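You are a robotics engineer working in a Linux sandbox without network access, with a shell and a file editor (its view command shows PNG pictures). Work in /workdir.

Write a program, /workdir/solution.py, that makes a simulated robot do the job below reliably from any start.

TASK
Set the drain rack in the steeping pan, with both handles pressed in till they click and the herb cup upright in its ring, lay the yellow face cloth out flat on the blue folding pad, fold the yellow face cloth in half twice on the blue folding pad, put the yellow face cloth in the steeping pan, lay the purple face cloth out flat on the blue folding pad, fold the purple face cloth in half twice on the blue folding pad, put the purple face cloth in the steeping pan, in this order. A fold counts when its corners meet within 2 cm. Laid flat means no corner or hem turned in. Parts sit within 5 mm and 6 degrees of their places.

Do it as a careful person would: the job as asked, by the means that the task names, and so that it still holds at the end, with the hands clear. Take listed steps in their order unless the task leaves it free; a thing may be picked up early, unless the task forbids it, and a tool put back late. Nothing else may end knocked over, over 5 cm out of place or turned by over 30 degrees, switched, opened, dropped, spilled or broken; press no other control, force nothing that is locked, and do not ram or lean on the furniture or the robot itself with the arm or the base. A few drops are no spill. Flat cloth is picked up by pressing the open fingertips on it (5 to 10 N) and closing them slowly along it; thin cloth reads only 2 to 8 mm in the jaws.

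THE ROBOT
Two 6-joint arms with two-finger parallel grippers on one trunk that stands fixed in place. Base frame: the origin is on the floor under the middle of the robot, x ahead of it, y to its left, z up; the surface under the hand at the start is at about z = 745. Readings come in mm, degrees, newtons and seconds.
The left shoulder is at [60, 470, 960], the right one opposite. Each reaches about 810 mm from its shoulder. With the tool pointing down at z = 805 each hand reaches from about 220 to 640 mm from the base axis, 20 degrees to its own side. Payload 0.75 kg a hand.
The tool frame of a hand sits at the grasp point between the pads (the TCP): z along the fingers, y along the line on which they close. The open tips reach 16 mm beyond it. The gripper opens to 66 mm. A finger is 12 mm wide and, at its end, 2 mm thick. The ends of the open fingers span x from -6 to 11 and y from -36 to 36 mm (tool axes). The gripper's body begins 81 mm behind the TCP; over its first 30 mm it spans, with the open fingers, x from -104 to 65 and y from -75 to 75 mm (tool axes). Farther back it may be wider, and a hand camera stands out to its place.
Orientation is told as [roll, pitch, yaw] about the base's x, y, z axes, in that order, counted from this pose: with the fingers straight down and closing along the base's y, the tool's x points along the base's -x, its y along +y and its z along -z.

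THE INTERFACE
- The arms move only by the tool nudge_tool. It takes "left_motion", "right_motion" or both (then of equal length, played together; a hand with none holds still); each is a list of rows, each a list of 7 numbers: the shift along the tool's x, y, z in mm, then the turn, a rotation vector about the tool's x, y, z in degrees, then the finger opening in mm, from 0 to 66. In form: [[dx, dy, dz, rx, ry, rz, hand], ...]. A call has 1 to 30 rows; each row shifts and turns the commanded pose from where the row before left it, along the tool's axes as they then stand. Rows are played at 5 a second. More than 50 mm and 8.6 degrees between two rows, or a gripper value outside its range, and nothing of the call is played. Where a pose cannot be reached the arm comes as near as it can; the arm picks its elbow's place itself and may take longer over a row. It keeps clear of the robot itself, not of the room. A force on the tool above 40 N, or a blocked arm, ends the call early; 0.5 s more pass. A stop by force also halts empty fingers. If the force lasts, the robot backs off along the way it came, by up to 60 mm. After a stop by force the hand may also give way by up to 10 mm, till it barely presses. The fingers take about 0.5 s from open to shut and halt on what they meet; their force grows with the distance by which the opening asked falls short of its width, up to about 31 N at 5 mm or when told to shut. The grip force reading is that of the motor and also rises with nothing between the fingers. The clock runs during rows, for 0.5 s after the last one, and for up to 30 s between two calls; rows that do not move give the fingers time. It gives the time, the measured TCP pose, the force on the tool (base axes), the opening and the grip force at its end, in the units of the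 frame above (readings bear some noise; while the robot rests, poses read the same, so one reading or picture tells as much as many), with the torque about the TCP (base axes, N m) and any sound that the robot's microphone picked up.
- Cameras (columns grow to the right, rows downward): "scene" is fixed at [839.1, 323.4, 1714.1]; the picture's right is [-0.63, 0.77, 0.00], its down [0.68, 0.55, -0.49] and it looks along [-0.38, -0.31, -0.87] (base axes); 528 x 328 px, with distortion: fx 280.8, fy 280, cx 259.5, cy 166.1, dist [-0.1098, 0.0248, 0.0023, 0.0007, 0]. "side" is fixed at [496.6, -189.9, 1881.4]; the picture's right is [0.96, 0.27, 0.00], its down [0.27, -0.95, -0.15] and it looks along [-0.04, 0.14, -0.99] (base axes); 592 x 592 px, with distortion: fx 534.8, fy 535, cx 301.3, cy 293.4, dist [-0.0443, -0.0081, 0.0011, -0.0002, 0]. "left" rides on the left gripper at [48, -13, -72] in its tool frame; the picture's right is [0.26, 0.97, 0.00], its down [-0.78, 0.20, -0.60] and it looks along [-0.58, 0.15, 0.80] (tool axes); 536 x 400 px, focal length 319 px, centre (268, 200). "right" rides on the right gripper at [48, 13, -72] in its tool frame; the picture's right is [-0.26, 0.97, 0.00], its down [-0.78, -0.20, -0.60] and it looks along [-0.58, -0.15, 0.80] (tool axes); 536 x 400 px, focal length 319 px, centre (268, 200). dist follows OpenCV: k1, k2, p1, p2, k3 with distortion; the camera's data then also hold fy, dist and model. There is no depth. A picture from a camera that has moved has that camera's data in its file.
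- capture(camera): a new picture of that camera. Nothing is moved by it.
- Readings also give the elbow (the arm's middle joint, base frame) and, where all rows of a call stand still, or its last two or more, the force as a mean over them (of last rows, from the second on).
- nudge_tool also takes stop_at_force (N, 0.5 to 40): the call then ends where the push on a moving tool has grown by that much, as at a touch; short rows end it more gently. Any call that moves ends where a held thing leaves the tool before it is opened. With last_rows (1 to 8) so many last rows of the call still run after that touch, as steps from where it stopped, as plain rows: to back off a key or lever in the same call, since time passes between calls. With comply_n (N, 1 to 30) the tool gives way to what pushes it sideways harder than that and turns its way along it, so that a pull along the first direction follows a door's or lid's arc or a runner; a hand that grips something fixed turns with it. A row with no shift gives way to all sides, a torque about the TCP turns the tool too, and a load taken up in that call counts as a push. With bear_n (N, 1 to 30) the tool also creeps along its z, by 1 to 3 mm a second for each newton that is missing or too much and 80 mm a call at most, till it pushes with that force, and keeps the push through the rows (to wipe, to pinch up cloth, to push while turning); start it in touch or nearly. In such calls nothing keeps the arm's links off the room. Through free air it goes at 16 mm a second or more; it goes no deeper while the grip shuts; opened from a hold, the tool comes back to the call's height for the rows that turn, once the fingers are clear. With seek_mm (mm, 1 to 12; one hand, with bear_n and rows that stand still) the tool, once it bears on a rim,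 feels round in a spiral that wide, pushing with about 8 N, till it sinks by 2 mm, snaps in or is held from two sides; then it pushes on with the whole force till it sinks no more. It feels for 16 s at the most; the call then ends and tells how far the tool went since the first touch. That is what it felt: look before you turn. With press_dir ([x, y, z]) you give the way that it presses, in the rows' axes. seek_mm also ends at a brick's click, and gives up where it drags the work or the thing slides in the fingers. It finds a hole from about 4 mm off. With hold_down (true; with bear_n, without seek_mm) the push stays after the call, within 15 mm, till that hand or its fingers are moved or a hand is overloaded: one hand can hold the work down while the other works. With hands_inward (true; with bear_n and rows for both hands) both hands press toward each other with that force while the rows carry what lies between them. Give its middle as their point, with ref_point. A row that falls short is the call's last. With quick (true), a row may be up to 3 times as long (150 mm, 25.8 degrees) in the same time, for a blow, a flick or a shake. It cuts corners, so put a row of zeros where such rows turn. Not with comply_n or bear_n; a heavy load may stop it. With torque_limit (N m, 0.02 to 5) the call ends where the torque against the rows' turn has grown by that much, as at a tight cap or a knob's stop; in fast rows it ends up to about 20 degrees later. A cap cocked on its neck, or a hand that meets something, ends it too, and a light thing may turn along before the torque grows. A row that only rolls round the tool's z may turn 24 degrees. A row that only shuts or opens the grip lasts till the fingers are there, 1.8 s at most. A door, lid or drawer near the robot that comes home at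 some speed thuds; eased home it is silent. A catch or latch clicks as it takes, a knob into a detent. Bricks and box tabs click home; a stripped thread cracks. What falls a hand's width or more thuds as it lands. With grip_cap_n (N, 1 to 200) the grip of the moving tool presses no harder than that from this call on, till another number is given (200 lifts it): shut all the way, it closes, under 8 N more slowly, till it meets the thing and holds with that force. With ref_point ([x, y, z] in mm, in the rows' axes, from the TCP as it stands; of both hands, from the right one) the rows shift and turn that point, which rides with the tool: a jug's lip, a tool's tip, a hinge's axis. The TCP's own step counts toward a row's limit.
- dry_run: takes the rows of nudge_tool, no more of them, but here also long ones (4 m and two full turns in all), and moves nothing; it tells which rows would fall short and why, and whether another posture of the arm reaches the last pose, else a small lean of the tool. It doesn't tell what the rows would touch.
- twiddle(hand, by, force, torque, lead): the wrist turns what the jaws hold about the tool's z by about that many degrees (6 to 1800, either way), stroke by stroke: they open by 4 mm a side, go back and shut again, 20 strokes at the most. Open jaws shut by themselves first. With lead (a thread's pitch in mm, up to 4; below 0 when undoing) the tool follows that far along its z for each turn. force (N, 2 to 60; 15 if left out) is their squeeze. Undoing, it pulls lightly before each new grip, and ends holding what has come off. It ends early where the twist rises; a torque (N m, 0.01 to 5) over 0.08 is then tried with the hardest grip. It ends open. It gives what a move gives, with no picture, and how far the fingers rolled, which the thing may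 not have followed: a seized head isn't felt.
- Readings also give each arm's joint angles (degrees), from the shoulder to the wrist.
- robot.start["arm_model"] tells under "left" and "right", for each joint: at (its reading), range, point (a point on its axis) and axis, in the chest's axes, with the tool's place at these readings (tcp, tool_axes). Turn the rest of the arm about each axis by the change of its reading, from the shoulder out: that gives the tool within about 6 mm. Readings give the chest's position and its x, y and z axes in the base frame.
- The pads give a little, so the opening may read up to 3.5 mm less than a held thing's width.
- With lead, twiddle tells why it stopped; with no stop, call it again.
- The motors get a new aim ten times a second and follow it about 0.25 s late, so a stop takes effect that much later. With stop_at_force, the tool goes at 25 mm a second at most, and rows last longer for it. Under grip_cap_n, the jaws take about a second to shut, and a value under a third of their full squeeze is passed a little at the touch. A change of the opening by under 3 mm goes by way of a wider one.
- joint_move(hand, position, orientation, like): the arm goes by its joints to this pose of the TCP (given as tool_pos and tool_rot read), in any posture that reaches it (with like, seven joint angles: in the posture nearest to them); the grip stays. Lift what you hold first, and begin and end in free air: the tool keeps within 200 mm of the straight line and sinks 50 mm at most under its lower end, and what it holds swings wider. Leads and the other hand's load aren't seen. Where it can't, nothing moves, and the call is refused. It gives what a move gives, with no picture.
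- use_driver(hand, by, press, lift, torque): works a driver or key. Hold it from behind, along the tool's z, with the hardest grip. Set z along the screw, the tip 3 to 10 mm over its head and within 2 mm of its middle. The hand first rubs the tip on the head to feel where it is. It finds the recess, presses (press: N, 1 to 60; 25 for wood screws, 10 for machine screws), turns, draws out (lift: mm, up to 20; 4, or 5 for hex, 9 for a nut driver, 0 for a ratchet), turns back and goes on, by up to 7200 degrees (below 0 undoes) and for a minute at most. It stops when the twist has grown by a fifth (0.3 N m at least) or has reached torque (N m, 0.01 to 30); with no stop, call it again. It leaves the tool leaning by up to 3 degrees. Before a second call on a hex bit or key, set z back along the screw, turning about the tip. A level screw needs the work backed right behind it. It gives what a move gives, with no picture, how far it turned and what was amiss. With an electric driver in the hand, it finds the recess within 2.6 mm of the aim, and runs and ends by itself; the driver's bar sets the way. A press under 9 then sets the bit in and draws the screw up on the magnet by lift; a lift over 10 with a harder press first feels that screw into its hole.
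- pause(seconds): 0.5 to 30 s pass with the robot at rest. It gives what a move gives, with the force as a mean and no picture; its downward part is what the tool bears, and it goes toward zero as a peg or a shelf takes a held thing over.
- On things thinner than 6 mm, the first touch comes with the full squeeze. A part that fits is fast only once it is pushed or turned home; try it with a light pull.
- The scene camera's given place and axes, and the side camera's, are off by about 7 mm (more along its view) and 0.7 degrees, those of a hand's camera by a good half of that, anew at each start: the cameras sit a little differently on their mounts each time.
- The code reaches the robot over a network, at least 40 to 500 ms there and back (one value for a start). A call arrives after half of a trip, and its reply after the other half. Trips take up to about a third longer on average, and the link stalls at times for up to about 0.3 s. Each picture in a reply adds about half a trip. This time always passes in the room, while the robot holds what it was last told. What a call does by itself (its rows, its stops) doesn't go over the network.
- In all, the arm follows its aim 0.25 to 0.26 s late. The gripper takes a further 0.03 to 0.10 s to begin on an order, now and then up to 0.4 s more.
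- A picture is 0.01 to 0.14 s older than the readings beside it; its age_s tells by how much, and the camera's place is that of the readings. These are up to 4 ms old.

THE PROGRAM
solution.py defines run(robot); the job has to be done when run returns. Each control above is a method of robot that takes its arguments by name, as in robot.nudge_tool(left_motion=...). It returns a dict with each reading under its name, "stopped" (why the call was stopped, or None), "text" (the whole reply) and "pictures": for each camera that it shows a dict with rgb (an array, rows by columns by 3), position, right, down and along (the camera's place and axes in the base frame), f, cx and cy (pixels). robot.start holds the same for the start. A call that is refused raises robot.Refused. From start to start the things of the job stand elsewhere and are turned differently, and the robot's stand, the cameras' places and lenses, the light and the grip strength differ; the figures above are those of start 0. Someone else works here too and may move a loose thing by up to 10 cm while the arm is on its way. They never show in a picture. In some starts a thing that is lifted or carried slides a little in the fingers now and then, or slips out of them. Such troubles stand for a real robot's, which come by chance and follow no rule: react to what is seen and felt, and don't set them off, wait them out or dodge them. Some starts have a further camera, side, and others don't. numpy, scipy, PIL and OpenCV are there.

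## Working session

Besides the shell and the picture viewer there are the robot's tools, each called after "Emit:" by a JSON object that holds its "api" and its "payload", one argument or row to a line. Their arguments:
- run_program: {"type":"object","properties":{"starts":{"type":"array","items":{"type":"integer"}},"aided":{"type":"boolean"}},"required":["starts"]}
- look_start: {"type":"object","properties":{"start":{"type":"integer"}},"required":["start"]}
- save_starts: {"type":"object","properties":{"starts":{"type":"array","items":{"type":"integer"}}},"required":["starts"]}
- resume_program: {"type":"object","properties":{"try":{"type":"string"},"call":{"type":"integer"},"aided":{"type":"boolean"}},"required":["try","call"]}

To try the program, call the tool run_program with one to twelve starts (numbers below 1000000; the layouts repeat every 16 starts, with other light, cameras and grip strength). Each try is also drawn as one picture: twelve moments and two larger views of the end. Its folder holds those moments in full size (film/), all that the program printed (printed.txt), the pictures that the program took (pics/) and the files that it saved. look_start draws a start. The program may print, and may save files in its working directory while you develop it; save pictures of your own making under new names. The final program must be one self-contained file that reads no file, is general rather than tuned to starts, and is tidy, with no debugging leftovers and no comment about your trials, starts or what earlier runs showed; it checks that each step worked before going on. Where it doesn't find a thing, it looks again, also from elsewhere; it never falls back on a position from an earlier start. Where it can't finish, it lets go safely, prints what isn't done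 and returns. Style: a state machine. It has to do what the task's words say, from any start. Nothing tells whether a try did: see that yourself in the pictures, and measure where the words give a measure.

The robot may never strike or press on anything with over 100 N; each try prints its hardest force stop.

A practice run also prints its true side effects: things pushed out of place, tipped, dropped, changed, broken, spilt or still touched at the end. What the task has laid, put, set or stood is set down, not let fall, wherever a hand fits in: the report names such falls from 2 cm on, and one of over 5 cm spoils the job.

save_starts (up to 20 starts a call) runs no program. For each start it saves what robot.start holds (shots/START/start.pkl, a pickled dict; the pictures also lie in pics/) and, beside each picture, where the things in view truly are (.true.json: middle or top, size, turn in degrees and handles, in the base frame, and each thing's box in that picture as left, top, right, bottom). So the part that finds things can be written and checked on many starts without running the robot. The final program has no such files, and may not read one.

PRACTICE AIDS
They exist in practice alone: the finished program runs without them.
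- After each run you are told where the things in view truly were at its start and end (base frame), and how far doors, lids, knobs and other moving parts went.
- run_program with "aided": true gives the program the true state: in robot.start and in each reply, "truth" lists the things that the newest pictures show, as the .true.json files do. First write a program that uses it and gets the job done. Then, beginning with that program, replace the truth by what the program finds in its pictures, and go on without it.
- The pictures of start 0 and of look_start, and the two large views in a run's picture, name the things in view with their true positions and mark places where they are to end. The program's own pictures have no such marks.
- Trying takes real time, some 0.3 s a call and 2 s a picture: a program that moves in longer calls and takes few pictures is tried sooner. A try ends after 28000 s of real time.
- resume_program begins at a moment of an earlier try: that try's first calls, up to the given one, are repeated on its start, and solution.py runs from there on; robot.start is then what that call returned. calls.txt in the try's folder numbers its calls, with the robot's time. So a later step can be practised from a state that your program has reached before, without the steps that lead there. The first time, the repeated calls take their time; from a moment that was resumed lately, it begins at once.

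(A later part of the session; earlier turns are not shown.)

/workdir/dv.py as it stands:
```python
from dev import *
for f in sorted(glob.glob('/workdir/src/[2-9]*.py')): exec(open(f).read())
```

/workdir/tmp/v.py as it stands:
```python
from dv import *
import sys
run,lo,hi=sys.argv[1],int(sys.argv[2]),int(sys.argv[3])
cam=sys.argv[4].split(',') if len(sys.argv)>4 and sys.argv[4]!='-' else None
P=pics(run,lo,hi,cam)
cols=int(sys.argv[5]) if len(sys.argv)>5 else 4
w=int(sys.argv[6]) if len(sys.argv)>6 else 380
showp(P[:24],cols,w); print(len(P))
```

Emit:
{"api": "run_program", "payload": {
  "starts": [36,37,38,39,40,41,42,43,44,45,46,47],
  "aided": true
}}

```text
start 36: the program ran to its end; ended at 880 s after 423 calls; force stops 0; side effects: none; picture: runs/023_start36/film.png
truly, at the start (base frame, mm): drain rack middle [541.0, 38.0, 763.0], turned 91.0 degrees; herb cup middle [281.0, -345.0, 774.0], turned 6.0 degrees; lifting handle middle [325.0, -45.0, 782.0], turned 17.0 degrees; lifting handle middle [394.0, -106.0, 782.0], turned 43.0 degrees; face cloth middle [352.0, 362.0, 770.0], its own corners [[312.0, 420.0, 748.0], [305.0, 315.0, 748.0], [450.0, 307.0, 748.0], [314.0, 449.0, 779.0]], 27% lying open; blue folding pad top [445.0, 55.0, 749.0], turned 90.0 degrees; pan top [495.0, -280.0, 749.0], turned -90.0 degrees; face cloth middle [589.0, 467.0, 766.0], its own corners [[614.0, 469.0, 748.0], [577.0, 385.0, 783.0], [679.0, 531.0, 748.0], [572.0, 582.0, 748.0]], 33% lying open; steeping pan middle [495.0, -280.0, 770.0], turned -90.0 degrees
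truly, at the end (base frame, mm): drain rack middle [497.0, -281.0, 765.0], turned 90.0 degrees; herb cup middle [612.0, -215.0, 787.0], turned -19.0 degrees; lifting handle middle [617.0, -281.0, 797.0], turned -22.0 degrees; lifting handle middle [377.0, -281.0, 797.0], turned 43.0 degrees; face cloth middle [429.0, 41.0, 752.0], its own corners [[564.0, 180.0, 752.0], [567.0, -98.0, 752.0], [294.0, -96.0, 762.0], [289.0, 175.0, 760.0]], 100% lying open; blue folding pad top [445.0, 55.0, 749.0], turned 90.0 degrees; pan top [496.0, -280.0, 749.0], turned 90.0 degrees; face cloth middle [589.0, 467.0, 766.0], its own corners [[614.0, 469.0, 748.0], [577.0, 385.0, 783.0], [679.0, 531.0, 748.0], [572.0, 582.0, 748.0]], 33% lying open; steeping pan middle [496.0, -280.0, 770.0], turned -90.0 degrees

start 37: the program ran to its end; ended at 882 s after 438 calls; force stops 1, the hardest at 40 N; side effects: none; picture: runs/023_start37/film.png
truly, at the start (base frame, mm): drain rack middle [495.0, -19.0, 765.0], turned -170.0 degrees; herb cup middle [335.0, -359.0, 774.0], turned 25.0 degrees; lifting handle middle [438.0, -505.0, 778.0], turned -41.0 degrees; lifting handle middle [319.0, -211.0, 778.0], turned 40.0 degrees; face cloth middle [377.0, 390.0, 770.0], its own corners [[334.0, 445.0, 748.0], [365.0, 339.0, 748.0], [476.0, 351.0, 751.0], [317.0, 459.0, 752.0]], 26% lying open; blue folding pad top [495.0, 5.0, 749.0], turned 90.0 degrees; pan top [545.0, -330.0, 749.0], turned -90.0 degrees; face cloth middle [692.0, 393.0, 765.0], its own corners [[720.0, 381.0, 748.0], [682.0, 299.0, 784.0], [776.0, 481.0, 748.0], [682.0, 503.0, 748.0]], 34% lying open; steeping pan middle [545.0, -330.0, 770.0], turned -90.0 degrees
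truly, at the end (base frame, mm): drain rack middle [547.0, -329.0, 765.0], turned 90.0 degrees; herb cup middle [664.0, -262.0, 787.0], turned -26.0 degrees; lifting handle middle [667.0, -329.0, 797.0], turned -53.0 degrees; lifting handle middle [427.0, -329.0, 797.0], turned -69.0 degrees; face cloth middle [479.0, 1.0, 752.0], its own corners [[340.0, -134.0, 760.0], [613.0, -137.0, 755.0], [615.0, 142.0, 752.0], [340.0, 135.0, 757.0]], 100% lying open; blue folding pad top [495.0, 5.0, 749.0], turned 90.0 degrees; pan top [545.0, -329.0, 749.0], turned 90.0 degrees; face cloth middle [692.0, 393.0, 765.0], its own corners [[720.0, 381.0, 748.0], [682.0, 299.0, 784.0], [776.0, 481.0, 748.0], [682.0, 503.0, 748.0]], 34% lying open; steeping pan middle [545.0, -329.0, 770.0], turned -90.0 degrees

start 38: the program ran to its end; ended at 877 s after 401 calls; force stops 0; side effects: none; picture: runs/023_start38/film.png
truly, at the start (base frame, mm): drain rack middle [514.0, 58.0, 765.0], turned 53.0 degrees; herb cup middle [340.0, -361.0, 774.0], turned -153.0 degrees; lifting handle middle [316.0, -169.0, 782.0], turned 50.0 degrees; lifting handle middle [431.0, -162.0, 782.0], turned 131.0 degrees; face cloth middle [421.0, 380.0, 768.0], its own corners [[400.0, 448.0, 748.0], [368.0, 348.0, 748.0], [508.0, 316.0, 748.0], [401.0, 476.0, 766.0]], 26% lying open; blue folding pad top [495.0, 5.0, 749.0], turned 90.0 degrees; pan top [545.0, -330.0, 749.0], turned -90.0 degrees; face cloth middle [614.0, 414.0, 764.0], its own corners [[645.0, 408.0, 748.0], [569.0, 334.0, 748.0], [660.0, 512.0, 771.0], [641.0, 532.0, 748.0]], 27% lying open; steeping pan middle [545.0, -330.0, 770.0], turned -90.0 degrees
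truly, at the end (base frame, mm): drain rack middle [545.0, -331.0, 765.0], turned 91.0 degrees; herb cup middle [660.0, -264.0, 787.0], turned -96.0 degrees; lifting handle middle [665.0, -330.0, 797.0], turned -20.0 degrees; lifting handle middle [425.0, -332.0, 797.0], turned 156.0 degrees; face cloth middle [472.0, -4.0, 752.0], its own corners [[610.0, 130.0, 752.0], [601.0, -145.0, 752.0], [327.0, -131.0, 755.0], [334.0, 133.0, 753.0]], 98% lying open; blue folding pad top [495.0, 5.0, 749.0], turned 90.0 degrees; pan top [545.0, -331.0, 749.0], turned 90.0 degrees; face cloth middle [614.0, 414.0, 764.0], its own corners [[645.0, 408.0, 748.0], [569.0, 334.0, 748.0], [660.0, 512.0, 771.0], [641.0, 532.0, 748.0]], 27% lying open; steeping pan middle [545.0, -331.0, 770.0], turned -90.0 degrees

start 39: the program ran to its end; ended at 870 s after 442 calls; force stops 0; side effects: none; picture: runs/023_start39/film.png
truly, at the start (base frame, mm): drain rack middle [542.0, 1.0, 765.0], turned -56.0 degrees; herb cup middle [356.0, -447.0, 774.0], turned 145.0 degrees; lifting handle middle [340.0, -242.0, 781.0], turned -90.0 degrees; lifting handle middle [300.0, -358.0, 778.0], turned -45.0 degrees; face cloth middle [395.0, 323.0, 771.0], its own corners [[347.0, 375.0, 748.0], [371.0, 263.0, 748.0], [494.0, 292.0, 750.0], [338.0, 397.0, 757.0]], 25% lying open; blue folding pad top [495.0, 5.0, 749.0], turned 90.0 degrees; pan top [545.0, -330.0, 749.0], turned -90.0 degrees; face cloth middle [654.0, 362.0, 767.0], its own corners [[685.0, 355.0, 748.0], [606.0, 286.0, 748.0], [660.0, 458.0, 774.0], [672.0, 504.0, 748.0]], 26% lying open; steeping pan middle [545.0, -330.0, 770.0], turned -90.0 degrees
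truly, at the end (base frame, mm): drain rack middle [543.0, -331.0, 765.0], turned -90.0 degrees; herb cup middle [426.0, -397.0, 787.0], turned 143.0 degrees; lifting handle middle [423.0, -332.0, 797.0], turned -116.0 degrees; lifting handle middle [663.0, -331.0, 797.0], turned -97.0 degrees; face cloth middle [470.0, 4.0, 752.0], its own corners [[332.0, -129.0, 752.0], [603.0, -134.0, 754.0], [605.0, 142.0, 752.0], [337.0, 131.0, 770.0]], 99% lying open; blue folding pad top [495.0, 5.0, 749.0], turned 90.0 degrees; pan top [545.0, -330.0, 749.0], turned -90.0 degrees; face cloth middle [654.0, 362.0, 767.0], its own corners [[685.0, 355.0, 748.0], [606.0, 286.0, 748.0], [660.0, 458.0, 774.0], [672.0, 504.0, 748.0]], 26% lying open; steeping pan middle [545.0, -330.0, 770.0], turned -90.0 degrees

start 40: the program ran to its end; ended at 818 s after 432 calls; force stops 0; side effects: none; picture: runs/023_start40/film.png
truly, at the start (base frame, mm): drain rack middle [463.0, 13.0, 765.0], turned 60.0 degrees; herb cup middle [293.0, -409.0, 774.0], turned 89.0 degrees; lifting handle middle [401.0, -191.0, 782.0], turned -95.0 degrees; lifting handle middle [307.0, -200.0, 782.0], turned -43.0 degrees; face cloth middle [339.0, 313.0, 770.0], its own corners [[289.0, 364.0, 748.0], [301.0, 255.0, 748.0], [436.0, 289.0, 748.0], [285.0, 394.0, 771.0]], 26% lying open; blue folding pad top [445.0, -45.0, 749.0], turned 90.0 degrees; pan top [495.0, -380.0, 749.0], turned -90.0 degrees; face cloth middle [634.0, 342.0, 767.0], its own corners [[657.0, 325.0, 748.0], [570.0, 283.0, 753.0], [753.0, 373.0, 748.0], [680.0, 447.0, 748.0]], 32% lying open; steeping pan middle [495.0, -380.0, 770.0], turned -90.0 degrees
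truly, at the end (base frame, mm): drain rack middle [499.0, -379.0, 765.0], turned 90.0 degrees; herb cup middle [614.0, -313.0, 787.0], turned 90.0 degrees; lifting handle middle [379.0, -379.0, 797.0], turned -58.0 degrees; lifting handle middle [619.0, -379.0, 797.0], turned -81.0 degrees; face cloth middle [422.0, -19.0, 752.0], its own corners [[557.0, -160.0, 752.0], [290.0, -152.0, 763.0], [285.0, 120.0, 761.0], [557.0, 117.0, 752.0]], 99% lying open; blue folding pad top [445.0, -45.0, 749.0], turned 90.0 degrees; pan top [497.0, -380.0, 749.0], turned 90.0 degrees; face cloth middle [634.0, 342.0, 767.0], its own corners [[657.0, 325.0, 748.0], [570.0, 283.0, 753.0], [753.0, 373.0, 748.0], [680.0, 447.0, 748.0]], 32% lying open; steeping pan middle [497.0, -380.0, 770.0], turned -90.0 degrees

start 41: the program ran to its end; ended at 858 s after 431 calls; force stops 3, the hardest at 40 N; side effects: none; picture: runs/023_start41/film.png
truly, at the start (base frame, mm): drain rack middle [571.0, 18.0, 765.0], turned 62.0 degrees; herb cup middle [338.0, -388.0, 774.0], turned 169.0 degrees; lifting handle middle [314.0, -289.0, 778.0], turned 95.0 degrees; lifting handle middle [348.0, -80.0, 782.0], turned -83.0 degrees; face cloth middle [391.0, 384.0, 770.0], its own corners [[364.0, 448.0, 748.0], [351.0, 344.0, 748.0], [475.0, 318.0, 749.0], [362.0, 477.0, 775.0]], 25% lying open; blue folding pad top [495.0, 5.0, 749.0], turned 90.0 degrees; pan top [545.0, -330.0, 749.0], turned -90.0 degrees; face cloth middle [653.0, 368.0, 765.0], its own corners [[678.0, 359.0, 748.0], [592.0, 303.0, 763.0], [766.0, 412.0, 748.0], [663.0, 517.0, 748.0]], 37% lying open
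truly, at the end (base frame, mm): drain rack middle [549.0, -329.0, 765.0], turned 90.0 degrees; herb cup middle [665.0, -263.0, 787.0], turned 171.0 degrees; lifting handle middle [669.0, -329.0, 797.0], turned 32.0 degrees; lifting handle middle [429.0, -329.0, 797.0], turned -86.0 degrees; face cloth middle [478.0, 0.0, 752.0], its own corners [[613.0, -141.0, 752.0], [339.0, -137.0, 752.0], [344.0, 136.0, 763.0], [616.0, 138.0, 752.0]], 100% lying open; blue folding pad top [495.0, 5.0, 749.0], turned 90.0 degrees; pan top [548.0, -330.0, 749.0], turned 90.0 degrees; face cloth middle [653.0, 368.0, 765.0], its own corners [[678.0, 359.0, 748.0], [592.0, 303.0, 763.0], [766.0, 412.0, 748.0], [663.0, 517.0, 748.0]], 37% lying open; steeping pan middle [548.0, -330.0, 770.0], turned -90.0 degrees

start 42: the program ran to its end; ended at 836 s after 429 calls; force stops 0; side effects: none; picture: runs/023_start42/film.png
truly, at the start (base frame, mm): drain rack middle [490.0, 86.0, 765.0], turned -64.0 degrees; herb cup middle [290.0, -399.0, 774.0], turned -92.0 degrees; lifting handle middle [418.0, -123.0, 782.0], turned 97.0 degrees; lifting handle middle [276.0, -318.0, 778.0], turned 0.0 degrees; face cloth middle [334.0, 428.0, 767.0], its own corners [[317.0, 503.0, 748.0], [275.0, 410.0, 748.0], [411.0, 364.0, 748.0], [375.0, 509.0, 774.0]], 27% lying open; blue folding pad top [445.0, 55.0, 749.0], turned 90.0 degrees; pan top [495.0, -280.0, 749.0], turned -90.0 degrees; face cloth middle [527.0, 419.0, 765.0], its own corners [[560.0, 419.0, 750.0], [487.0, 339.0, 748.0], [606.0, 483.0, 791.0], [517.0, 560.0, 752.0]], 30% lying open; steeping pan middle [495.0, -280.0, 770.0], turned -90.0 degrees
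truly, at the end (base frame, mm): drain rack middle [496.0, -282.0, 765.0], turned -90.0 degrees; herb cup middle [381.0, -348.0, 787.0], turned -120.0 degrees; lifting handle middle [376.0, -282.0, 797.0], turned 61.0 degrees; lifting handle middle [616.0, -281.0, 797.0], turned -46.0 degrees; face cloth middle [386.0, 61.0, 752.0], its own corners [[529.0, -72.0, 753.0], [512.0, 203.0, 752.0], [236.0, 190.0, 754.0], [253.0, -77.0, 758.0]], 100% lying open; blue folding pad top [445.0, 55.0, 749.0], turned 90.0 degrees; pan top [495.0, -280.0, 749.0], turned -90.0 degrees; face cloth middle [527.0, 419.0, 765.0], its own corners [[560.0, 419.0, 750.0], [487.0, 339.0, 748.0], [606.0, 483.0, 791.0], [517.0, 560.0, 752.0]], 30% lying open; steeping pan middle [495.0, -280.0, 770.0], turned -90.0 degrees

start 43: the program ran to its end; ended at 883 s after 473 calls; force stops 0; side effects: none; picture: runs/023_start43/film.png
truly, at the start (base frame, mm): drain rack middle [531.0, 6.0, 765.0], turned -77.0 degrees; herb cup middle [291.0, -415.0, 774.0], turned -80.0 degrees; lifting handle middle [300.0, -499.0, 778.0], turned -178.0 degrees; lifting handle middle [310.0, -92.0, 782.0], turned 87.0 degrees; face cloth middle [366.0, 316.0, 768.0], its own corners [[355.0, 387.0, 748.0], [311.0, 295.0, 748.0], [446.0, 229.0, 748.0], [363.0, 413.0, 760.0]], 26% lying open; blue folding pad top [445.0, 5.0, 749.0], turned 90.0 degrees; pan top [495.0, -330.0, 749.0], turned -90.0 degrees; face cloth middle [570.0, 427.0, 762.0], its own corners [[590.0, 400.0, 748.0], [517.0, 340.0, 769.0], [690.0, 421.0, 748.0], [605.0, 543.0, 748.0]], 41% lying open; steeping pan middle [495.0, -330.0, 770.0], turned -90.0 degrees
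truly, at the end (base frame, mm): drain rack middle [496.0, -331.0, 765.0], turned -90.0 degrees; herb cup middle [380.0, -397.0, 787.0], turned -21.0 degrees; lifting handle middle [616.0, -330.0, 797.0], turned 173.0 degrees; lifting handle middle [376.0, -331.0, 797.0], turned 70.0 degrees; face cloth middle [421.0, -4.0, 752.0], its own corners [[555.0, -145.0, 752.0], [279.0, -141.0, 754.0], [285.0, 135.0, 761.0], [558.0, 133.0, 752.0]], 100% lying open; blue folding pad top [445.0, 5.0, 749.0], turned 90.0 degrees; pan top [496.0, -329.0, 749.0], turned -90.0 degrees; face cloth middle [570.0, 427.0, 762.0], its own corners [[590.0, 400.0, 748.0], [517.0, 340.0, 769.0], [690.0, 421.0, 748.0], [605.0, 543.0, 748.0]], 41% lying open; steeping pan middle [496.0, -329.0, 770.0], turned -90.0 degrees

start 44: the program ran to its end; ended at 848 s after 429 calls; force stops 1, the hardest at 40 N; side effects: none; picture: runs/023_start44/film.png
truly, at the start (base frame, mm): drain rack middle [432.0, 72.0, 765.0], turned 105.0 degrees; herb cup middle [296.0, -360.0, 774.0], turned -133.0 degrees; lifting handle middle [407.0, -106.0, 782.0], turned -128.0 degrees; lifting handle middle [312.0, -290.0, 778.0], turned -147.0 degrees; face cloth middle [351.0, 424.0, 768.0], its own corners [[304.0, 478.0, 748.0], [333.0, 374.0, 748.0], [439.0, 377.0, 748.0], [343.0, 536.0, 756.0]], 26% lying open; blue folding pad top [445.0, 55.0, 749.0], turned 90.0 degrees; pan top [495.0, -280.0, 749.0], turned -90.0 degrees; face cloth middle [590.0, 448.0, 765.0], its own corners [[619.0, 444.0, 748.0], [532.0, 375.0, 750.0], [705.0, 493.0, 748.0], [597.0, 592.0, 748.0]], 34% lying open; steeping pan middle [495.0, -280.0, 770.0], turned -90.0 degrees
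truly, at the end (base frame, mm): drain rack middle [499.0, -279.0, 765.0], turned 90.0 degrees; herb cup middle [615.0, -212.0, 787.0], turned -73.0 degrees; lifting handle middle [379.0, -280.0, 797.0], turned -126.0 degrees; lifting handle middle [619.0, -279.0, 797.0], turned -143.0 degrees; face cloth middle [426.0, 43.0, 752.0], its own corners [[284.0, 179.0, 756.0], [291.0, -93.0, 764.0], [565.0, -95.0, 752.0], [560.0, 183.0, 753.0]], 100% lying open; blue folding pad top [445.0, 55.0, 749.0], turned 90.0 degrees; pan top [498.0, -278.0, 749.0], turned 90.0 degrees; face cloth middle [590.0, 448.0, 765.0], its own corners [[619.0, 444.0, 748.0], [532.0, 375.0, 750.0], [705.0, 493.0, 748.0], [597.0, 592.0, 748.0]], 34% lying open; steeping pan middle [498.0, -278.0, 770.0], turned -90.0 degrees

start 45: the program ran to its end; ended at 869 s after 420 calls; force stops 0; side effects: none; picture: runs/023_start45/film.png
truly, at the start (base frame, mm): drain rack middle [499.0, -21.0, 765.0], turned -58.0 degrees; herb cup middle [297.0, -490.0, 774.0], turned -50.0 degrees; lifting handle middle [291.0, -430.0, 778.0], turned 173.0 degrees; lifting handle middle [296.0, -230.0, 782.0], turned -176.0 degrees; face cloth middle [368.0, 309.0, 769.0], its own corners [[355.0, 379.0, 748.0], [298.0, 300.0, 754.0], [441.0, 213.0, 748.0], [344.0, 397.0, 769.0]], 24% lying open; blue folding pad top [445.0, -45.0, 749.0], turned 90.0 degrees; pan top [495.0, -380.0, 749.0], turned -90.0 degrees; face cloth middle [620.0, 349.0, 767.0], its own corners [[650.0, 351.0, 748.0], [591.0, 257.0, 755.0], [615.0, 442.0, 778.0], [594.0, 486.0, 752.0]], 27% lying open; steeping pan middle [495.0, -380.0, 770.0], turned -90.0 degrees
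truly, at the end (base frame, mm): drain rack middle [497.0, -378.0, 765.0], turned -90.0 degrees; herb cup middle [382.0, -444.0, 787.0], turned -51.0 degrees; lifting handle middle [617.0, -378.0, 797.0], turned 122.0 degrees; lifting handle middle [377.0, -378.0, 797.0], turned 157.0 degrees; face cloth middle [427.0, -18.0, 752.0], its own corners [[560.0, -159.0, 752.0], [565.0, 118.0, 752.0], [291.0, 118.0, 752.0], [292.0, -150.0, 767.0]], 100% lying open; blue folding pad top [445.0, -45.0, 749.0], turned 90.0 degrees; pan top [495.0, -380.0, 749.0], turned -90.0 degrees; face cloth middle [620.0, 349.0, 767.0], its own corners [[650.0, 351.0, 748.0], [591.0, 257.0, 755.0], [615.0, 442.0, 778.0], [594.0, 486.0, 752.0]], 27% lying open; steeping pan middle [495.0, -380.0, 770.0], turned -90.0 degrees

start 46: the program ran to its end; ended at 810 s after 416 calls; force stops 0; side effects: none; picture: runs/023_start46/film.png
truly, at the start (base frame, mm): drain rack middle [467.0, 56.0, 765.0], turned -46.0 degrees; herb cup middle [336.0, -340.0, 774.0], turned 66.0 degrees; lifting handle middle [316.0, -203.0, 778.0], turned -58.0 degrees; lifting handle middle [407.0, -178.0, 782.0], turned -11.0 degrees; face cloth middle [425.0, 333.0, 768.0], its own corners [[389.0, 389.0, 748.0], [380.0, 283.0, 748.0], [521.0, 293.0, 748.0], [357.0, 394.0, 748.0]], 26% lying open; blue folding pad top [495.0, 5.0, 749.0], turned 90.0 degrees; pan top [545.0, -330.0, 749.0], turned -90.0 degrees; face cloth middle [635.0, 369.0, 766.0], its own corners [[656.0, 363.0, 748.0], [571.0, 307.0, 758.0], [752.0, 406.0, 748.0], [654.0, 513.0, 751.0]], 35% lying open; steeping pan middle [545.0, -330.0, 770.0], turned -90.0 degrees
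truly, at the end (base frame, mm): drain rack middle [547.0, -330.0, 765.0], turned -90.0 degrees; herb cup middle [431.0, -395.0, 787.0], turned 92.0 degrees; lifting handle middle [667.0, -330.0, 797.0], turned -122.0 degrees; lifting handle middle [427.0, -329.0, 797.0], turned -82.0 degrees; face cloth middle [478.0, -9.0, 752.0], its own corners [[337.0, -135.0, 765.0], [604.0, -155.0, 752.0], [619.0, 124.0, 752.0], [348.0, 132.0, 763.0]], 99% lying open; blue folding pad top [495.0, 5.0, 749.0], turned 90.0 degrees; pan top [548.0, -330.0, 749.0], turned -90.0 degrees; face cloth middle [635.0, 369.0, 766.0], its own corners [[656.0, 363.0, 748.0], [571.0, 307.0, 758.0], [752.0, 406.0, 748.0], [654.0, 513.0, 751.0]], 35% lying open; steeping pan middle [548.0, -330.0, 770.0], turned -90.0 degrees

start 47: the program ran to its end; ended at 855 s after 367 calls; force stops 0; side effects: none; picture: runs/023_start47/film.png
truly, at the start (base frame, mm): drain rack middle [424.0, 49.0, 765.0], turned 173.0 degrees; herb cup middle [308.0, -393.0, 774.0], turned 81.0 degrees; lifting handle middle [412.0, -147.0, 782.0], turned 129.0 degrees; lifting handle middle [300.0, -280.0, 778.0], turned -45.0 degrees; face cloth middle [418.0, 383.0, 771.0], its own corners [[401.0, 454.0, 748.0], [349.0, 374.0, 750.0], [488.0, 284.0, 748.0], [410.0, 470.0, 791.0]], 24% lying open; blue folding pad top [495.0, 5.0, 749.0], turned 90.0 degrees; pan top [545.0, -330.0, 749.0], turned -90.0 degrees; face cloth middle [651.0, 405.0, 766.0], its own corners [[685.0, 407.0, 748.0], [617.0, 325.0, 749.0], [639.0, 499.0, 776.0], [648.0, 545.0, 751.0]], 26% lying open; steeping pan middle [545.0, -330.0, 770.0], turned -90.0 degrees
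truly, at the end (base frame, mm): drain rack middle [548.0, -328.0, 765.0], turned 90.0 degrees; herb cup middle [664.0, -262.0, 787.0], turned 83.0 degrees; lifting handle middle [428.0, -328.0, 797.0], turned 53.0 degrees; lifting handle middle [668.0, -328.0, 797.0], turned -110.0 degrees; face cloth middle [478.0, 18.0, 752.0], its own corners [[349.0, -123.0, 763.0], [619.0, -115.0, 757.0], [602.0, 163.0, 752.0], [331.0, 143.0, 758.0]], 99% lying open; blue folding pad top [495.0, 5.0, 749.0], turned 90.0 degrees; pan top [546.0, -330.0, 749.0], turned 90.0 degrees; face cloth middle [651.0, 405.0, 766.0], its own corners [[685.0, 407.0, 748.0], [617.0, 325.0, 749.0], [639.0, 499.0, 776.0], [648.0, 545.0, 751.0]], 26% lying open; steeping pan middle [546.0, -330.0, 770.0], turned -90.0 degrees
```

```bash
cd /workdir; cat > tmp/s7.py <<'E'
import re,sys,glob,numpy as np,collections
np.set_printoptions(precision=1,suppress=True,linewidth=200)
G=collections.defaultdict(list);L=collections.defaultdict(list);S=collections.Counter()
for f in sorted(glob.glob(f'/workdir/runs/{sys.argv[1]}_start*/dev.log')):
    name=None
    for l in open(f):
        if l.startswith('TEST'): name=l.split()[1]
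        if l.startswith('> '): 
            if l.startswith('> recover') and name: S[name]+=1
            name=None
        m=re.match(r'  G (\w) (\w) jaw (\S+) corner (\[.*?\]) vis (\[.*?\]) off (\[.*?\]) slide (\S+) lean (\S+)',l)
        if m: G[m[1]].append([m[2]=='l',float(m[3]),*eval(m[4]),*eval(m[5]),*eval(m[6]),float(m[7])])
        m=re.match(r'  L (\w) (\w) (\d+) (\d+) held (\[.*?\]) land (\[.*?\]) side (\S+) hem (\S+) open (\S+)',l)
        if m: L[m[1]].append([m[2]=='l',int(m[3]),int(m[4]),*eval(m[5]),*eval(m[6]),float(m[7]),float(m[8])])
for k in sorted(G):
    g=np.array(G[k]); ok=g[:,1]>0.7; a=np.array(L[k])
    print(k,'n',len(g),'caught',ok.sum(),'setb',S[k],'| corner',g[ok,2:5].mean(0),g[ok,2:5].std(0),'slide',g[ok,-1].mean().round(1),g[ok,-1].std().round(1),'vis',g[:,5:7].mean(0),g[:,5:7].std(0),'off',g[:,7:10].mean(0),g[:,7:10].std(0))
    if len(a):
        for h in np.unique(a[:,1]):
            b=a[a[:,1]==h]; print('    h',int(h),'n',len(b),'held',b[:,3:6].mean(0),b[:,3:6].std(0),'land',b[:,6:9].mean(0),b[:,6:9].std(0),'sides',np.sort(b[:,9]).astype(int)[:5],'hem',b[:,10].mean().round())
E
python3 tmp/s7.py 023; cat runs/023_start*/dev.log | grep -E "^SETBACK|Error" | sort | uniq -c
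```

```text
A n 22 caught 22 setb 0 | corner [ 1.  14.2 -1. ] [2.9 5.  4. ] slide 10.6 3.1 vis [-0.4  0.7] [3.2 3.5] off [-0.6  0.7  1.9] [1.7 1.2 1.7]
    h 12 n 8 held [-1.4 13.   2.4] [2.8 5.1 2. ] land [23.8 11.5  8.6] [3.3 7.  1. ] sides [273 273 274 274 274] hem 273.0
    h 20 n 14 held [ 2.  13.3  5.6] [2.7 4.2 3.4] land [30.9 15.2  7.7] [7.  5.2 2.5] sides [269 271 271 273 273] hem 273.0
B n 20 caught 20 setb 0 | corner [ 0.7 13.4 -1.2] [2.9 6.8 3.4] slide 6.9 2.8 vis [-0.2 -0.1] [2.8 4.3] off [-0.9  0.9  1.5] [2.  1.3 1.3]
    h 12 n 14 held [ 0.2 12.6  4.1] [3.2 7.  3.1] land [25.3 13.   7.1] [5.9 5.9 3.1] sides [269 272 274 274 275] hem 272.0
    h 20 n 6 held [ 0.8 12.5  2.8] [2.9 5.7 2.1] land [28.1 13.1  7.2] [5.1 7.1 2. ] sides [273 274 275 276 276] hem 275.0
C n 2 caught 2 setb 0 | corner [-0.8  8.6 -4.3] [0.5 2.7 0.2] slide 0.5 0.0 vis [1.  0.4] [0.1 4. ] off [0.7 1.1 1.8] [0.  0.3 0.6]
    h 12 n 2 held [-0.3  9.  -1.5] [0.7 1.6 0.3] land [23.6  8.5  9.5] [0.7 1.1 2.5] sides [269 275] hem 266.0
D n 14 caught 14 setb 0 | corner [-1.5 14.2 -2.4] [2.1 5.2 2.7] slide 4.1 0.7 vis [-1.2  1.1] [2.5 3.9] off [0.4 1.4 0.7] [1.  1.2 1.3]
    h 12 n 4 held [ 0.  13.8  1.7] [1.4 3.7 2.3] land [25.8 13.8  7. ] [2.3 2.9 1.2] sides [275 275 275 276] hem 272.0
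    h 20 n 10 held [ 3.1 13.1  3.4] [2.2 3.9 3.6] land [27.9 13.7  7.5] [4.3 6.1 4.5] sides [270 272 272 273 273] hem 276.0
E n 42 caught 42 setb 0 | corner [-0.3  1.1  1. ] [3.8 3.2 3.9] slide 5.2 2.1 vis [-0.6  0.4] [3.3 4. ] off [0.2 2.4 0.6] [1.8 1.8 0.9]
    h 12 n 14 held [ 0.9 -0.9  1.3] [4.1 1.9 4.2] land [19.1  9.5  9.1] [5.2 3.8 6.7] sides [261 265 266 267 268] hem 260.0
    h 20 n 28 held [ 1.4 -0.6  1.7] [3.7 2.8 4.3] land [22.7 12.2  7.8] [6.8 6.6 5.1] sides [265 267 268 269 269] hem 266.0
F n 44 caught 44 setb 1 | corner [-1.   1.4 -1.1] [3.4 3.8 2.8] slide 0.6 0.8 vis [-0.2  0.4] [3.2 3.8] off [0.9 2.  1.3] [1.2 1.2 0.9]
    h 12 n 26 held [-0.5  0.4  0.4] [3.5 3.3 3.5] land [14.5  9.4  8. ] [9.2 3.6 4.4] sides [265 267 269 269 269] hem 266.0
    h 20 n 16 held [0.7 0.3 0.1] [3.7 3.4 2.3] land [17.6  8.3  8.9] [9.2 4.6 4.6] sides [264 264 266 267 269] hem 265.0
G n 48 caught 47 setb 1 | corner [ 7.7  1.6 -1.6] [5.6 4.2 3.6] slide 0.5 1.0 vis [-1.8 -0.3] [4. 4.] off [-0.5 -0.5  1.2] [2.1 3.8 1.1]
    h 12 n 22 held [-6.9 -0.3 -3.7] [5.1 4.2 3.3] land [30.6 14.   8.2] [34.3  4.3  5.9] sides [180 190 191 192 195] hem 264.0
    h 20 n 24 held [-7.8 -0.8 -2.6] [6.  2.8 4.6] land [17.8 13.9  7. ] [35.8  4.9  5.8] sides [166 180 185 196 196] hem 266.0
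H n 22 caught 22 setb 0 | corner [ 0.6 12.6 -0.4] [2.9 7.  4. ] slide 13.5 2.1 vis [-1.9 -0.2] [3.4 4. ] off [-1.6  1.1  1.4] [2.9 1.3 1.1]
    h 12 n 14 held [ 1.  10.2  4.2] [2.2 7.5 2.3] land [26.1 11.1  8.9] [3.9 5.5 3.5] sides [267 268 270 272 272] hem 272.0
    h 20 n 8 held [ 0.8 13.2  5.6] [3.9 5.5 3.7] land [29.1 15.7  6.8] [3.6 5.2 3.1] sides [272 274 274 276 276] hem 275.0
      1 SETBACK fit_cup the herb cup was moved
      1 SETBACK spread the pinch caught no cloth
```

```bash
cd /workdir; ./py tmp/s4.py 021 | cut -c1-150; cat >> tmp/s7.py <<'E'
a=np.array([r for k in 'ABCDH' for r in L[k]])
for side in(1,0):
  for ins in(10,18):
    b=a[(a[:,0]==side)&(a[:,2]==ins)]; print(side,ins,len(b),'held',b[:,3:6].mean(0),b[:,3:6].std(0),'land',b[:,6:9].mean(0),b[:,6:9].std(0),'dy',(b[:,7]-b[:,4]).std().round(1))
print(np.corrcoef(a[:,[1,2,3,4,5,6,7,8]].T)[5].round(2)*10)
E
python3 tmp/s7.py 023 | tail -5; grep -n "TEST D" -A9 runs/023_start43/dev.log | tail -11 | cut -c1-170
```

```text
12y -8 18 flat ne(294,-58) hems 271,277 sk+5 |F1 R[17,-9] L[-2,-17] |fo [17,-9 5,-4 4,9] <22> |st [19,-17 5,-6 3,7] <28> jaws 5.0,11.8
12p -12 24 flat ne(295,-91) hems 275,277 sk+4 |F1 R[11,-14] L[2,-17] |fo [14,-9 21,-12 9,2] <24> |st [11,-9 14,-8 1,8] <20> jaws 4.0,8.4
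13y -12 18 flat ne(300,-143) hems 273,278 sk-5 |F1 R[22,-13] L[3,-27] |fo [24,-13 18,-10 8,0] <27> |st [20,-14 17,-9 6,3] <24> jaws 5.4,9.1
13p -5 24 flat ne(258,-160) hems 269,273 sk+29 |F1 R[12,-7] L[7,-9] |fo [14,-2 17,-4 5,17] <24> |st [-13,3 -14,3 -31,20] <36> jaws 3.2,8.4
14y -5 18 flat ne(344,-125) hems 270,278 sk+2 |F1 R[88,-11] L[78,-12] |fo [92,1 89,-28 23,3] <93> |st [109,-63 103,-93 32,-59] <138> jaws 7.2,11.3
14p -8 24 flat ne(346,-96) hems 265,278 sk+21 |F1 R[78,-27] L[88,-14] |fo [84,-22 98,-26 20,-7] <101> |st [6,29 -105,89 -71,30] <137> jaws 6.0,19.2
15y -8 24 flat ne(348,-134) hems 274,279 sk-6 |F1 R[74,-4] L[82,-1] |fo [63,0 79,-25 1,-12] <82> |st [100,-69 116,-96 42,-91] <150> jaws 8.4,8.1
15p -12 18 flat ne(351,-129) hems 268,279 sk-12 |F1 R[79,-5] L[67,-7] |fo [19,-2 70,-31 8,-19] <76> |st [-28,0 58,-185 2,-196] <204> jaws 7.3,8.4
16y -12 24 flat ne(334,-133) hems 270,279 sk+8 |F1 R[83,-1] L[66,0] |fo [87,1 64,-11 23,16] <87> |st [82,1 63,-14 16,5] <82> jaws 6.8,12.2
16p -5 18 flat ne(348,-122) hems 270,278 sk+2 |F1 R[62,-4] L[78,-3] |fo [54,-4 76,-1 19,15] <76> |st [12,4 64,-11 82,5] <82> jaws 7.0,11.9
17y -5 24 flat ne(299,-144) hems 268,279 sk+7 |F1 R[14,-4] L[32,-5] |fo [14,-4 29,-10 10,5] <30> |st [14,-5 30,-9 9,9] <31> jaws 4.0,8.3
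17p -8 18 flat ne(309,-160) hems 272,278 sk-13 |F1 R[41,-1] L[39,3] |fo [36,5 51,-9 7,16] <51> |st [34,-3 52,-20 10,4] <55> jaws 7.5,8.3
18y -8 18 flat ne(295,-63) hems 274,276 sk-5 |F1 R[72,-9] L[59,-12] |fo [79,-10 44,-4 16,6] <79> |st [106,-54 69,-50 37,-45] <118> jaws 3.9,8.4
18p -12 24 flat ne(297,-67) hems 272,278 sk+1 |F1 R[18,-9] L[22,-8] |fo [17,-7 14,-6 9,9] <18> |st [14,-16 10,-13 3,2] <21> jaws 3.9,10.5
19y -12 18 flat ne(293,-204) hems 272,280 sk-1 |F1 R[3,-10] L[-7,-13] |fo [5,-5 17,-36 16,-22] <39> |st [5,-8 10,-214 9,-204] <214> jaws 6.0,7.9
19p -5 24 flat ne(295,-203) hems 272,279 sk-6 |F1 R[2,-8] L[8,-9] |fo [4,-4 28,-22 23,-10] <35> |st [-12,-42 -1,-63 -13,-45] <63> jaws 4.3,6.3
20y -5 18 flat ne(293,-98) hems 274,277 sk+5 |F1 R[3,-7] L[-3,-13] |fo [3,-6 9,-4 11,10] <17> |st [3,-12 10,-10 6,6] <18> jaws 4.0,10.5
20p -8 24 flat ne(302,-89) hems 276,274 sk+15 |F1 R[33,-12] L[32,-8] |fo [32,-10 42,-15 15,2] <44> |st [13,-3 24,-9 -5,2] <31> jaws 5.1,8.7
21y -8 24 flat ne(341,-95) hems 267,277 sk+3 |F1 R[80,-10] L[78,-4] |fo [69,-9 76,-12 11,10] <76> |st [54,-12 68,-23 3,-5] <71> jaws 6.6,14.6
21p -12 18 flat ne(358,-142) hems 267,278 sk-12 |F1 R[90,0] L[51,-6] jaws 3.9
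22y -12 24 flat ne(344,-145) hems 273,277 sk+11 |F1 R[68,-9] L[75,-17] |fo [66,-9 67,-17 13,3] <69> |st [107,-89 114,-100 34,-74] <151> jaws 5.9,10.8
22p -5 18 flat ne(369,-141) hems 273,277 sk-12 |F1 R[80,-9] L[77,-3] |fo [78,-9 79,-15 21,4] <80> |st [80,-13 84,-25 29,-8] <87> jaws 6.5,12.0
23y -5 24 flat ne(342,-130) hems 271,279 sk-1 |F1 R[87,-9] L[77,-6] |fo [88,-11 84,-35 18,-20] <91> |st [122,-99 121,-125 53,-120] <173> jaws 7.8,7.9
23p -8 18 flat ne(345,-135) hems 272,279 sk+21 |F1 R[88,3] L[64,0] |fo [103,4 64,-30 21,43] <103> |st [72,-12 69,-230 17,-208] <240> jaws 10.9,7.2
1 10 20 held [1.3 6.5 1.6] [2.8 5.  2.8] land [26.6  5.9  7.8] [5.5 3.4 2.8] dy 4.1
1 18 20 held [ 1.  13.6  4.8] [3.3 4.9 3.1] land [27.5 15.9  7. ] [3.5 3.6 2.8] dy 2.5
0 10 20 held [ 1.4 12.1  3.7] [2.9 3.  3.5] land [28.3 11.9  8.3] [7.5 2.9 3.3] dy 2.3
0 18 20 held [ 0.1 17.5  5.5] [2.9 3.8 2.1] land [26.3 19.2  7.8] [4.1 3.3 3.3] dy 2.7
[ 3.7 -0.5  6.4  0.3  2.6 10.   0.2 -2.5]
135-I [338] open area 98 flat True unseen 0 [[295, -141], [563, -132], [558, 142], [289, 132]] [8, 9, 8, 6]
136-  C  [[286, -144, 761], [558, -139, 753], [555, 140, 752], [282, 129, 766]] sides [272, 279, 273, 273] open 1.0 top 766.0
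137-TEST E 20 10
--
209:TEST D 20 18
210-  P l scoop spot [548, 120] az -87 span 46 lean 36 off [1.1, 2.4, 1.1] F [20.0, -6.0, 3.0] shut [-1.9, 1.8, -2.0] jaw 4.9
211-  P r scoop spot [547, -114] az 89 span 46 lean 36 off [0.2, -0.5, 0.9] F [18.0, 7.0, 8.0] shut [-0.5, -1.1, -2.1] jaw 4.5
212-  G D l jaw 4.9 corner [-4.0, 12.5, -3.4] vis [-5.0, -5.3] off [1.2, 2.4, 1.1] slide 3.5 lean 36
213-  G D r jaw 4.5 corner [-1.7, 20.1, 1.0] vis [-3.7, 5.0] off [0.2, 0.5, 0.9] slide 3.5 lean 36
214-  L D l 20 18 held [4.3, 11.4, 3.5] land [29.3, 13.4, 9.0] side 273.2 hem 276.2 open 1.0
215-  L D r 20 18 held [4.7, 17.3, 8.7] land [35.7, 20.3, 2.0] side 276.0 hem 276.2 open 1.0
```

```bash
cd /workdir; cat > tmp/s8.py <<'E'
import re,sys,glob,numpy as np,collections
np.set_printoptions(precision=1,suppress=True,linewidth=200)
R=[]
for f in sorted(glob.glob(f'/workdir/runs/{sys.argv[1]}_start*/dev.log')):
    rows=[];g={};pp={}
    for l in open(f):
        m=re.match(r'  G (\w) (\w) jaw (\S+) corner (\[.*?\]) vis (\[.*?\]) off (\[.*?\]) slide (\S+) lean (\S+)',l)
        if m: g[m[2]]=dict(k=m[1],s=1 if m[2]=='l' else -1,jaw=float(m[3]),corner=np.array(eval(m[4])),vis=np.array(eval(m[5])),off=np.array(eval(m[6])),slide=float(m[7]),lean=float(m[8])); rows.append(g[m[2]])
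        m=re.match(r'  L (\w) (\w) (\d+) (\d+) held (\[.*?\]) land (\[.*?\]) side (\S+) hem (\S+) open (\S+)',l)
        if m: g[m[2]].update(h=int(m[3]),ins=int(m[4]),held=np.array(eval(m[5])),land=np.array(eval(m[6])))
    o=np.median([r['vis']*(1,r['s']) for r in rows],0); print(f.split('/')[-2][-2:],o,end=' ')
    for r in rows:
        r['vis']=r['vis']-o*(1,r['s']); r['corner'][:2]-=o*(1,r['s'])
        if 'land' in r:
            for k in('held','land'): r[k][:2]-=o*(-1,r['s']); r[k][1]-=r['ins']+r['off'][1]*-1
    R+=rows
print(); print('vis',np.std([r['vis'] for r in R],0))
for k in 'ABCDHEF':
  for h in(12,20):
    Q=[r for r in R if r['k']==k and r.get('h')==h]
    if Q: A=lambda n:np.array([r[n] for r in Q]); print(k,h,len(Q),'held',A('held').mean(0),A('held').std(0),'land',A('land').mean(0),A('land').std(0),'jaws',A('jaw').mean().round(1),A('jaw').std().round(1),np.sort(A('land')[:,0]).round().astype(int) if k<'E' or k=='H' else '')
Q=[r for r in R if r['k'] in 'ABCDH' and 'h' in r]; A=lambda n:np.array([r[n] for r in Q])
X=np.column_stack([A('jaw'),A('h'),A('ins'),A('corner')[:,2],A('held')[:,0],A('held')[:,2],A('land')[:,2],A('land')[:,0]]); print(np.corrcoef(X.T)[-1].round(2)*10)
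E
python3 tmp/s8.py 023; ./py tmp/v.py 023_start43 425 473 - 4 380; grep -n "" runs/023_start43/dev.log | sed -n '205,209p;216,218p' | cut -c1-100
```

```text
36 [ 0.9 -1. ] 37 [-4.2 -0.1] 38 [ 0.8 -1.1] 39 [3.  1.1] 40 [0.7 2. ] 41 [-2.6  1.9] 42 [ 2.3 -4.9] 43 [-4. -3.] 44 [-3. -3.] 45 [ 0.3 -4.3] 46 [ 4. -5.] 47 [-4.6  8.9] 
vis [2.1 1.8]
A 12 8 held [-1.1  1.4  2.4] [1.3 2.7 2. ] land [24.1 -0.1  8.6] [2.1 3.8 1. ] jaws 3.9 0.4 [20 23 23 24 25 25 27 27]
A 20 14 held [ 1.  -0.3  5.6] [1.5 3.7 3.4] land [29.8  1.6  7.7] [5.7 2.9 2.5] jaws 4.2 0.5 [25 25 26 26 27 28 29 29 30 30 30 31 32 49]
B 12 14 held [-0.1 -0.9  4.1] [1.9 5.2 3.1] land [25.  -0.5  7.1] [4.9 3.6 3.1] jaws 3.7 0.8 [11 20 22 24 25 25 25 26 26 27 29 29 30 32]
B 20 6 held [0.3 0.5 2.8] [0.9 1.4 2.1] land [27.7  1.2  7.2] [3.2 2.7 2. ] jaws 3.9 0.5 [22 27 27 29 29 32]
C 12 2 held [-0.   0.2 -1.5] [0.6 2.4 0.3] land [24.  -0.3  9.5] [0.7 2.9 2.5] jaws 4.2 0.5 [23 25]
D 12 4 held [0.6 1.1 1.7] [1.5 1.7 2.3] land [26.3  1.1  7. ] [2.4 2.9 1.2] jaws 4.8 0.7 [24 25 26 30]
D 20 10 held [ 0.9 -0.4  3.4] [1.3 2.  3.6] land [25.7  0.2  7.5] [4.6 3.  4.5] jaws 3.9 0.7 [14 25 25 25 25 26 27 28 31 32]
H 12 14 held [ 0.5 -2.1  4.2] [1.3 4.1 2.3] land [25.5 -1.2  8.9] [2.6 3.1 3.5] jaws 4.0 0.7 [21 22 23 24 25 25 25 25 26 26 26 29 30 30]
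H 20 8 held [-0.2 -1.8  5.6] [2.1 3.1 3.7] land [28.2  0.7  6.8] [1.8 2.2 3.1] jaws 4.3 0.4 [26 27 27 27 28 28 29 33]
E 12 14 held [  1.4 -14.5   1.3] [2.7 4.3 4.2] land [19.6 -4.1  9.1] [5.1 4.8 6.7] jaws 3.3 0.5 
E 20 28 held [  0.7 -12.    1.7] [2.1 4.8 4.3] land [22.   0.8  7.8] [6.2 7.2 5.1] jaws 3.7 0.7 
F 12 26 held [ -0.8 -10.    0.4] [2.6 4.7 3.5] land [14.2 -1.1  8. ] [8.5 6.2 4.4] jaws 2.9 0.6 
F 20 16 held [ -0.6 -10.7   0.1] [2.2 5.1 2.3] land [16.4 -2.7  8.9] [8.  5.8 4.6] jaws 2.9 0.5 
[ 3.8  3.4  0.5  2.1  3.1  3.  -2.5 10. ]
17
205:  E l [333.9, 132.0, 765.9] err [3.6, 2.6, 2.8] F [-6.0, 10.0, 3.0] way 28 tilt 20 3.8
206:  E r [334.3, -129.8, 766.4] err [5.1, -0.5, 3.4] F [-4.0, -6.0, 3.0] way 28 tilt 20 3.6
207:I [462] open area 98 flat True unseen 0 [[292, -133], [562, -135], [564, 142], [291, 131]] [7, 8
208:  C  [[288, -136, 763], [559, -141, 752], [560, 137, 752], [285, 131, 760]] sides [271, 278, 275
209:TEST D 20 18
```

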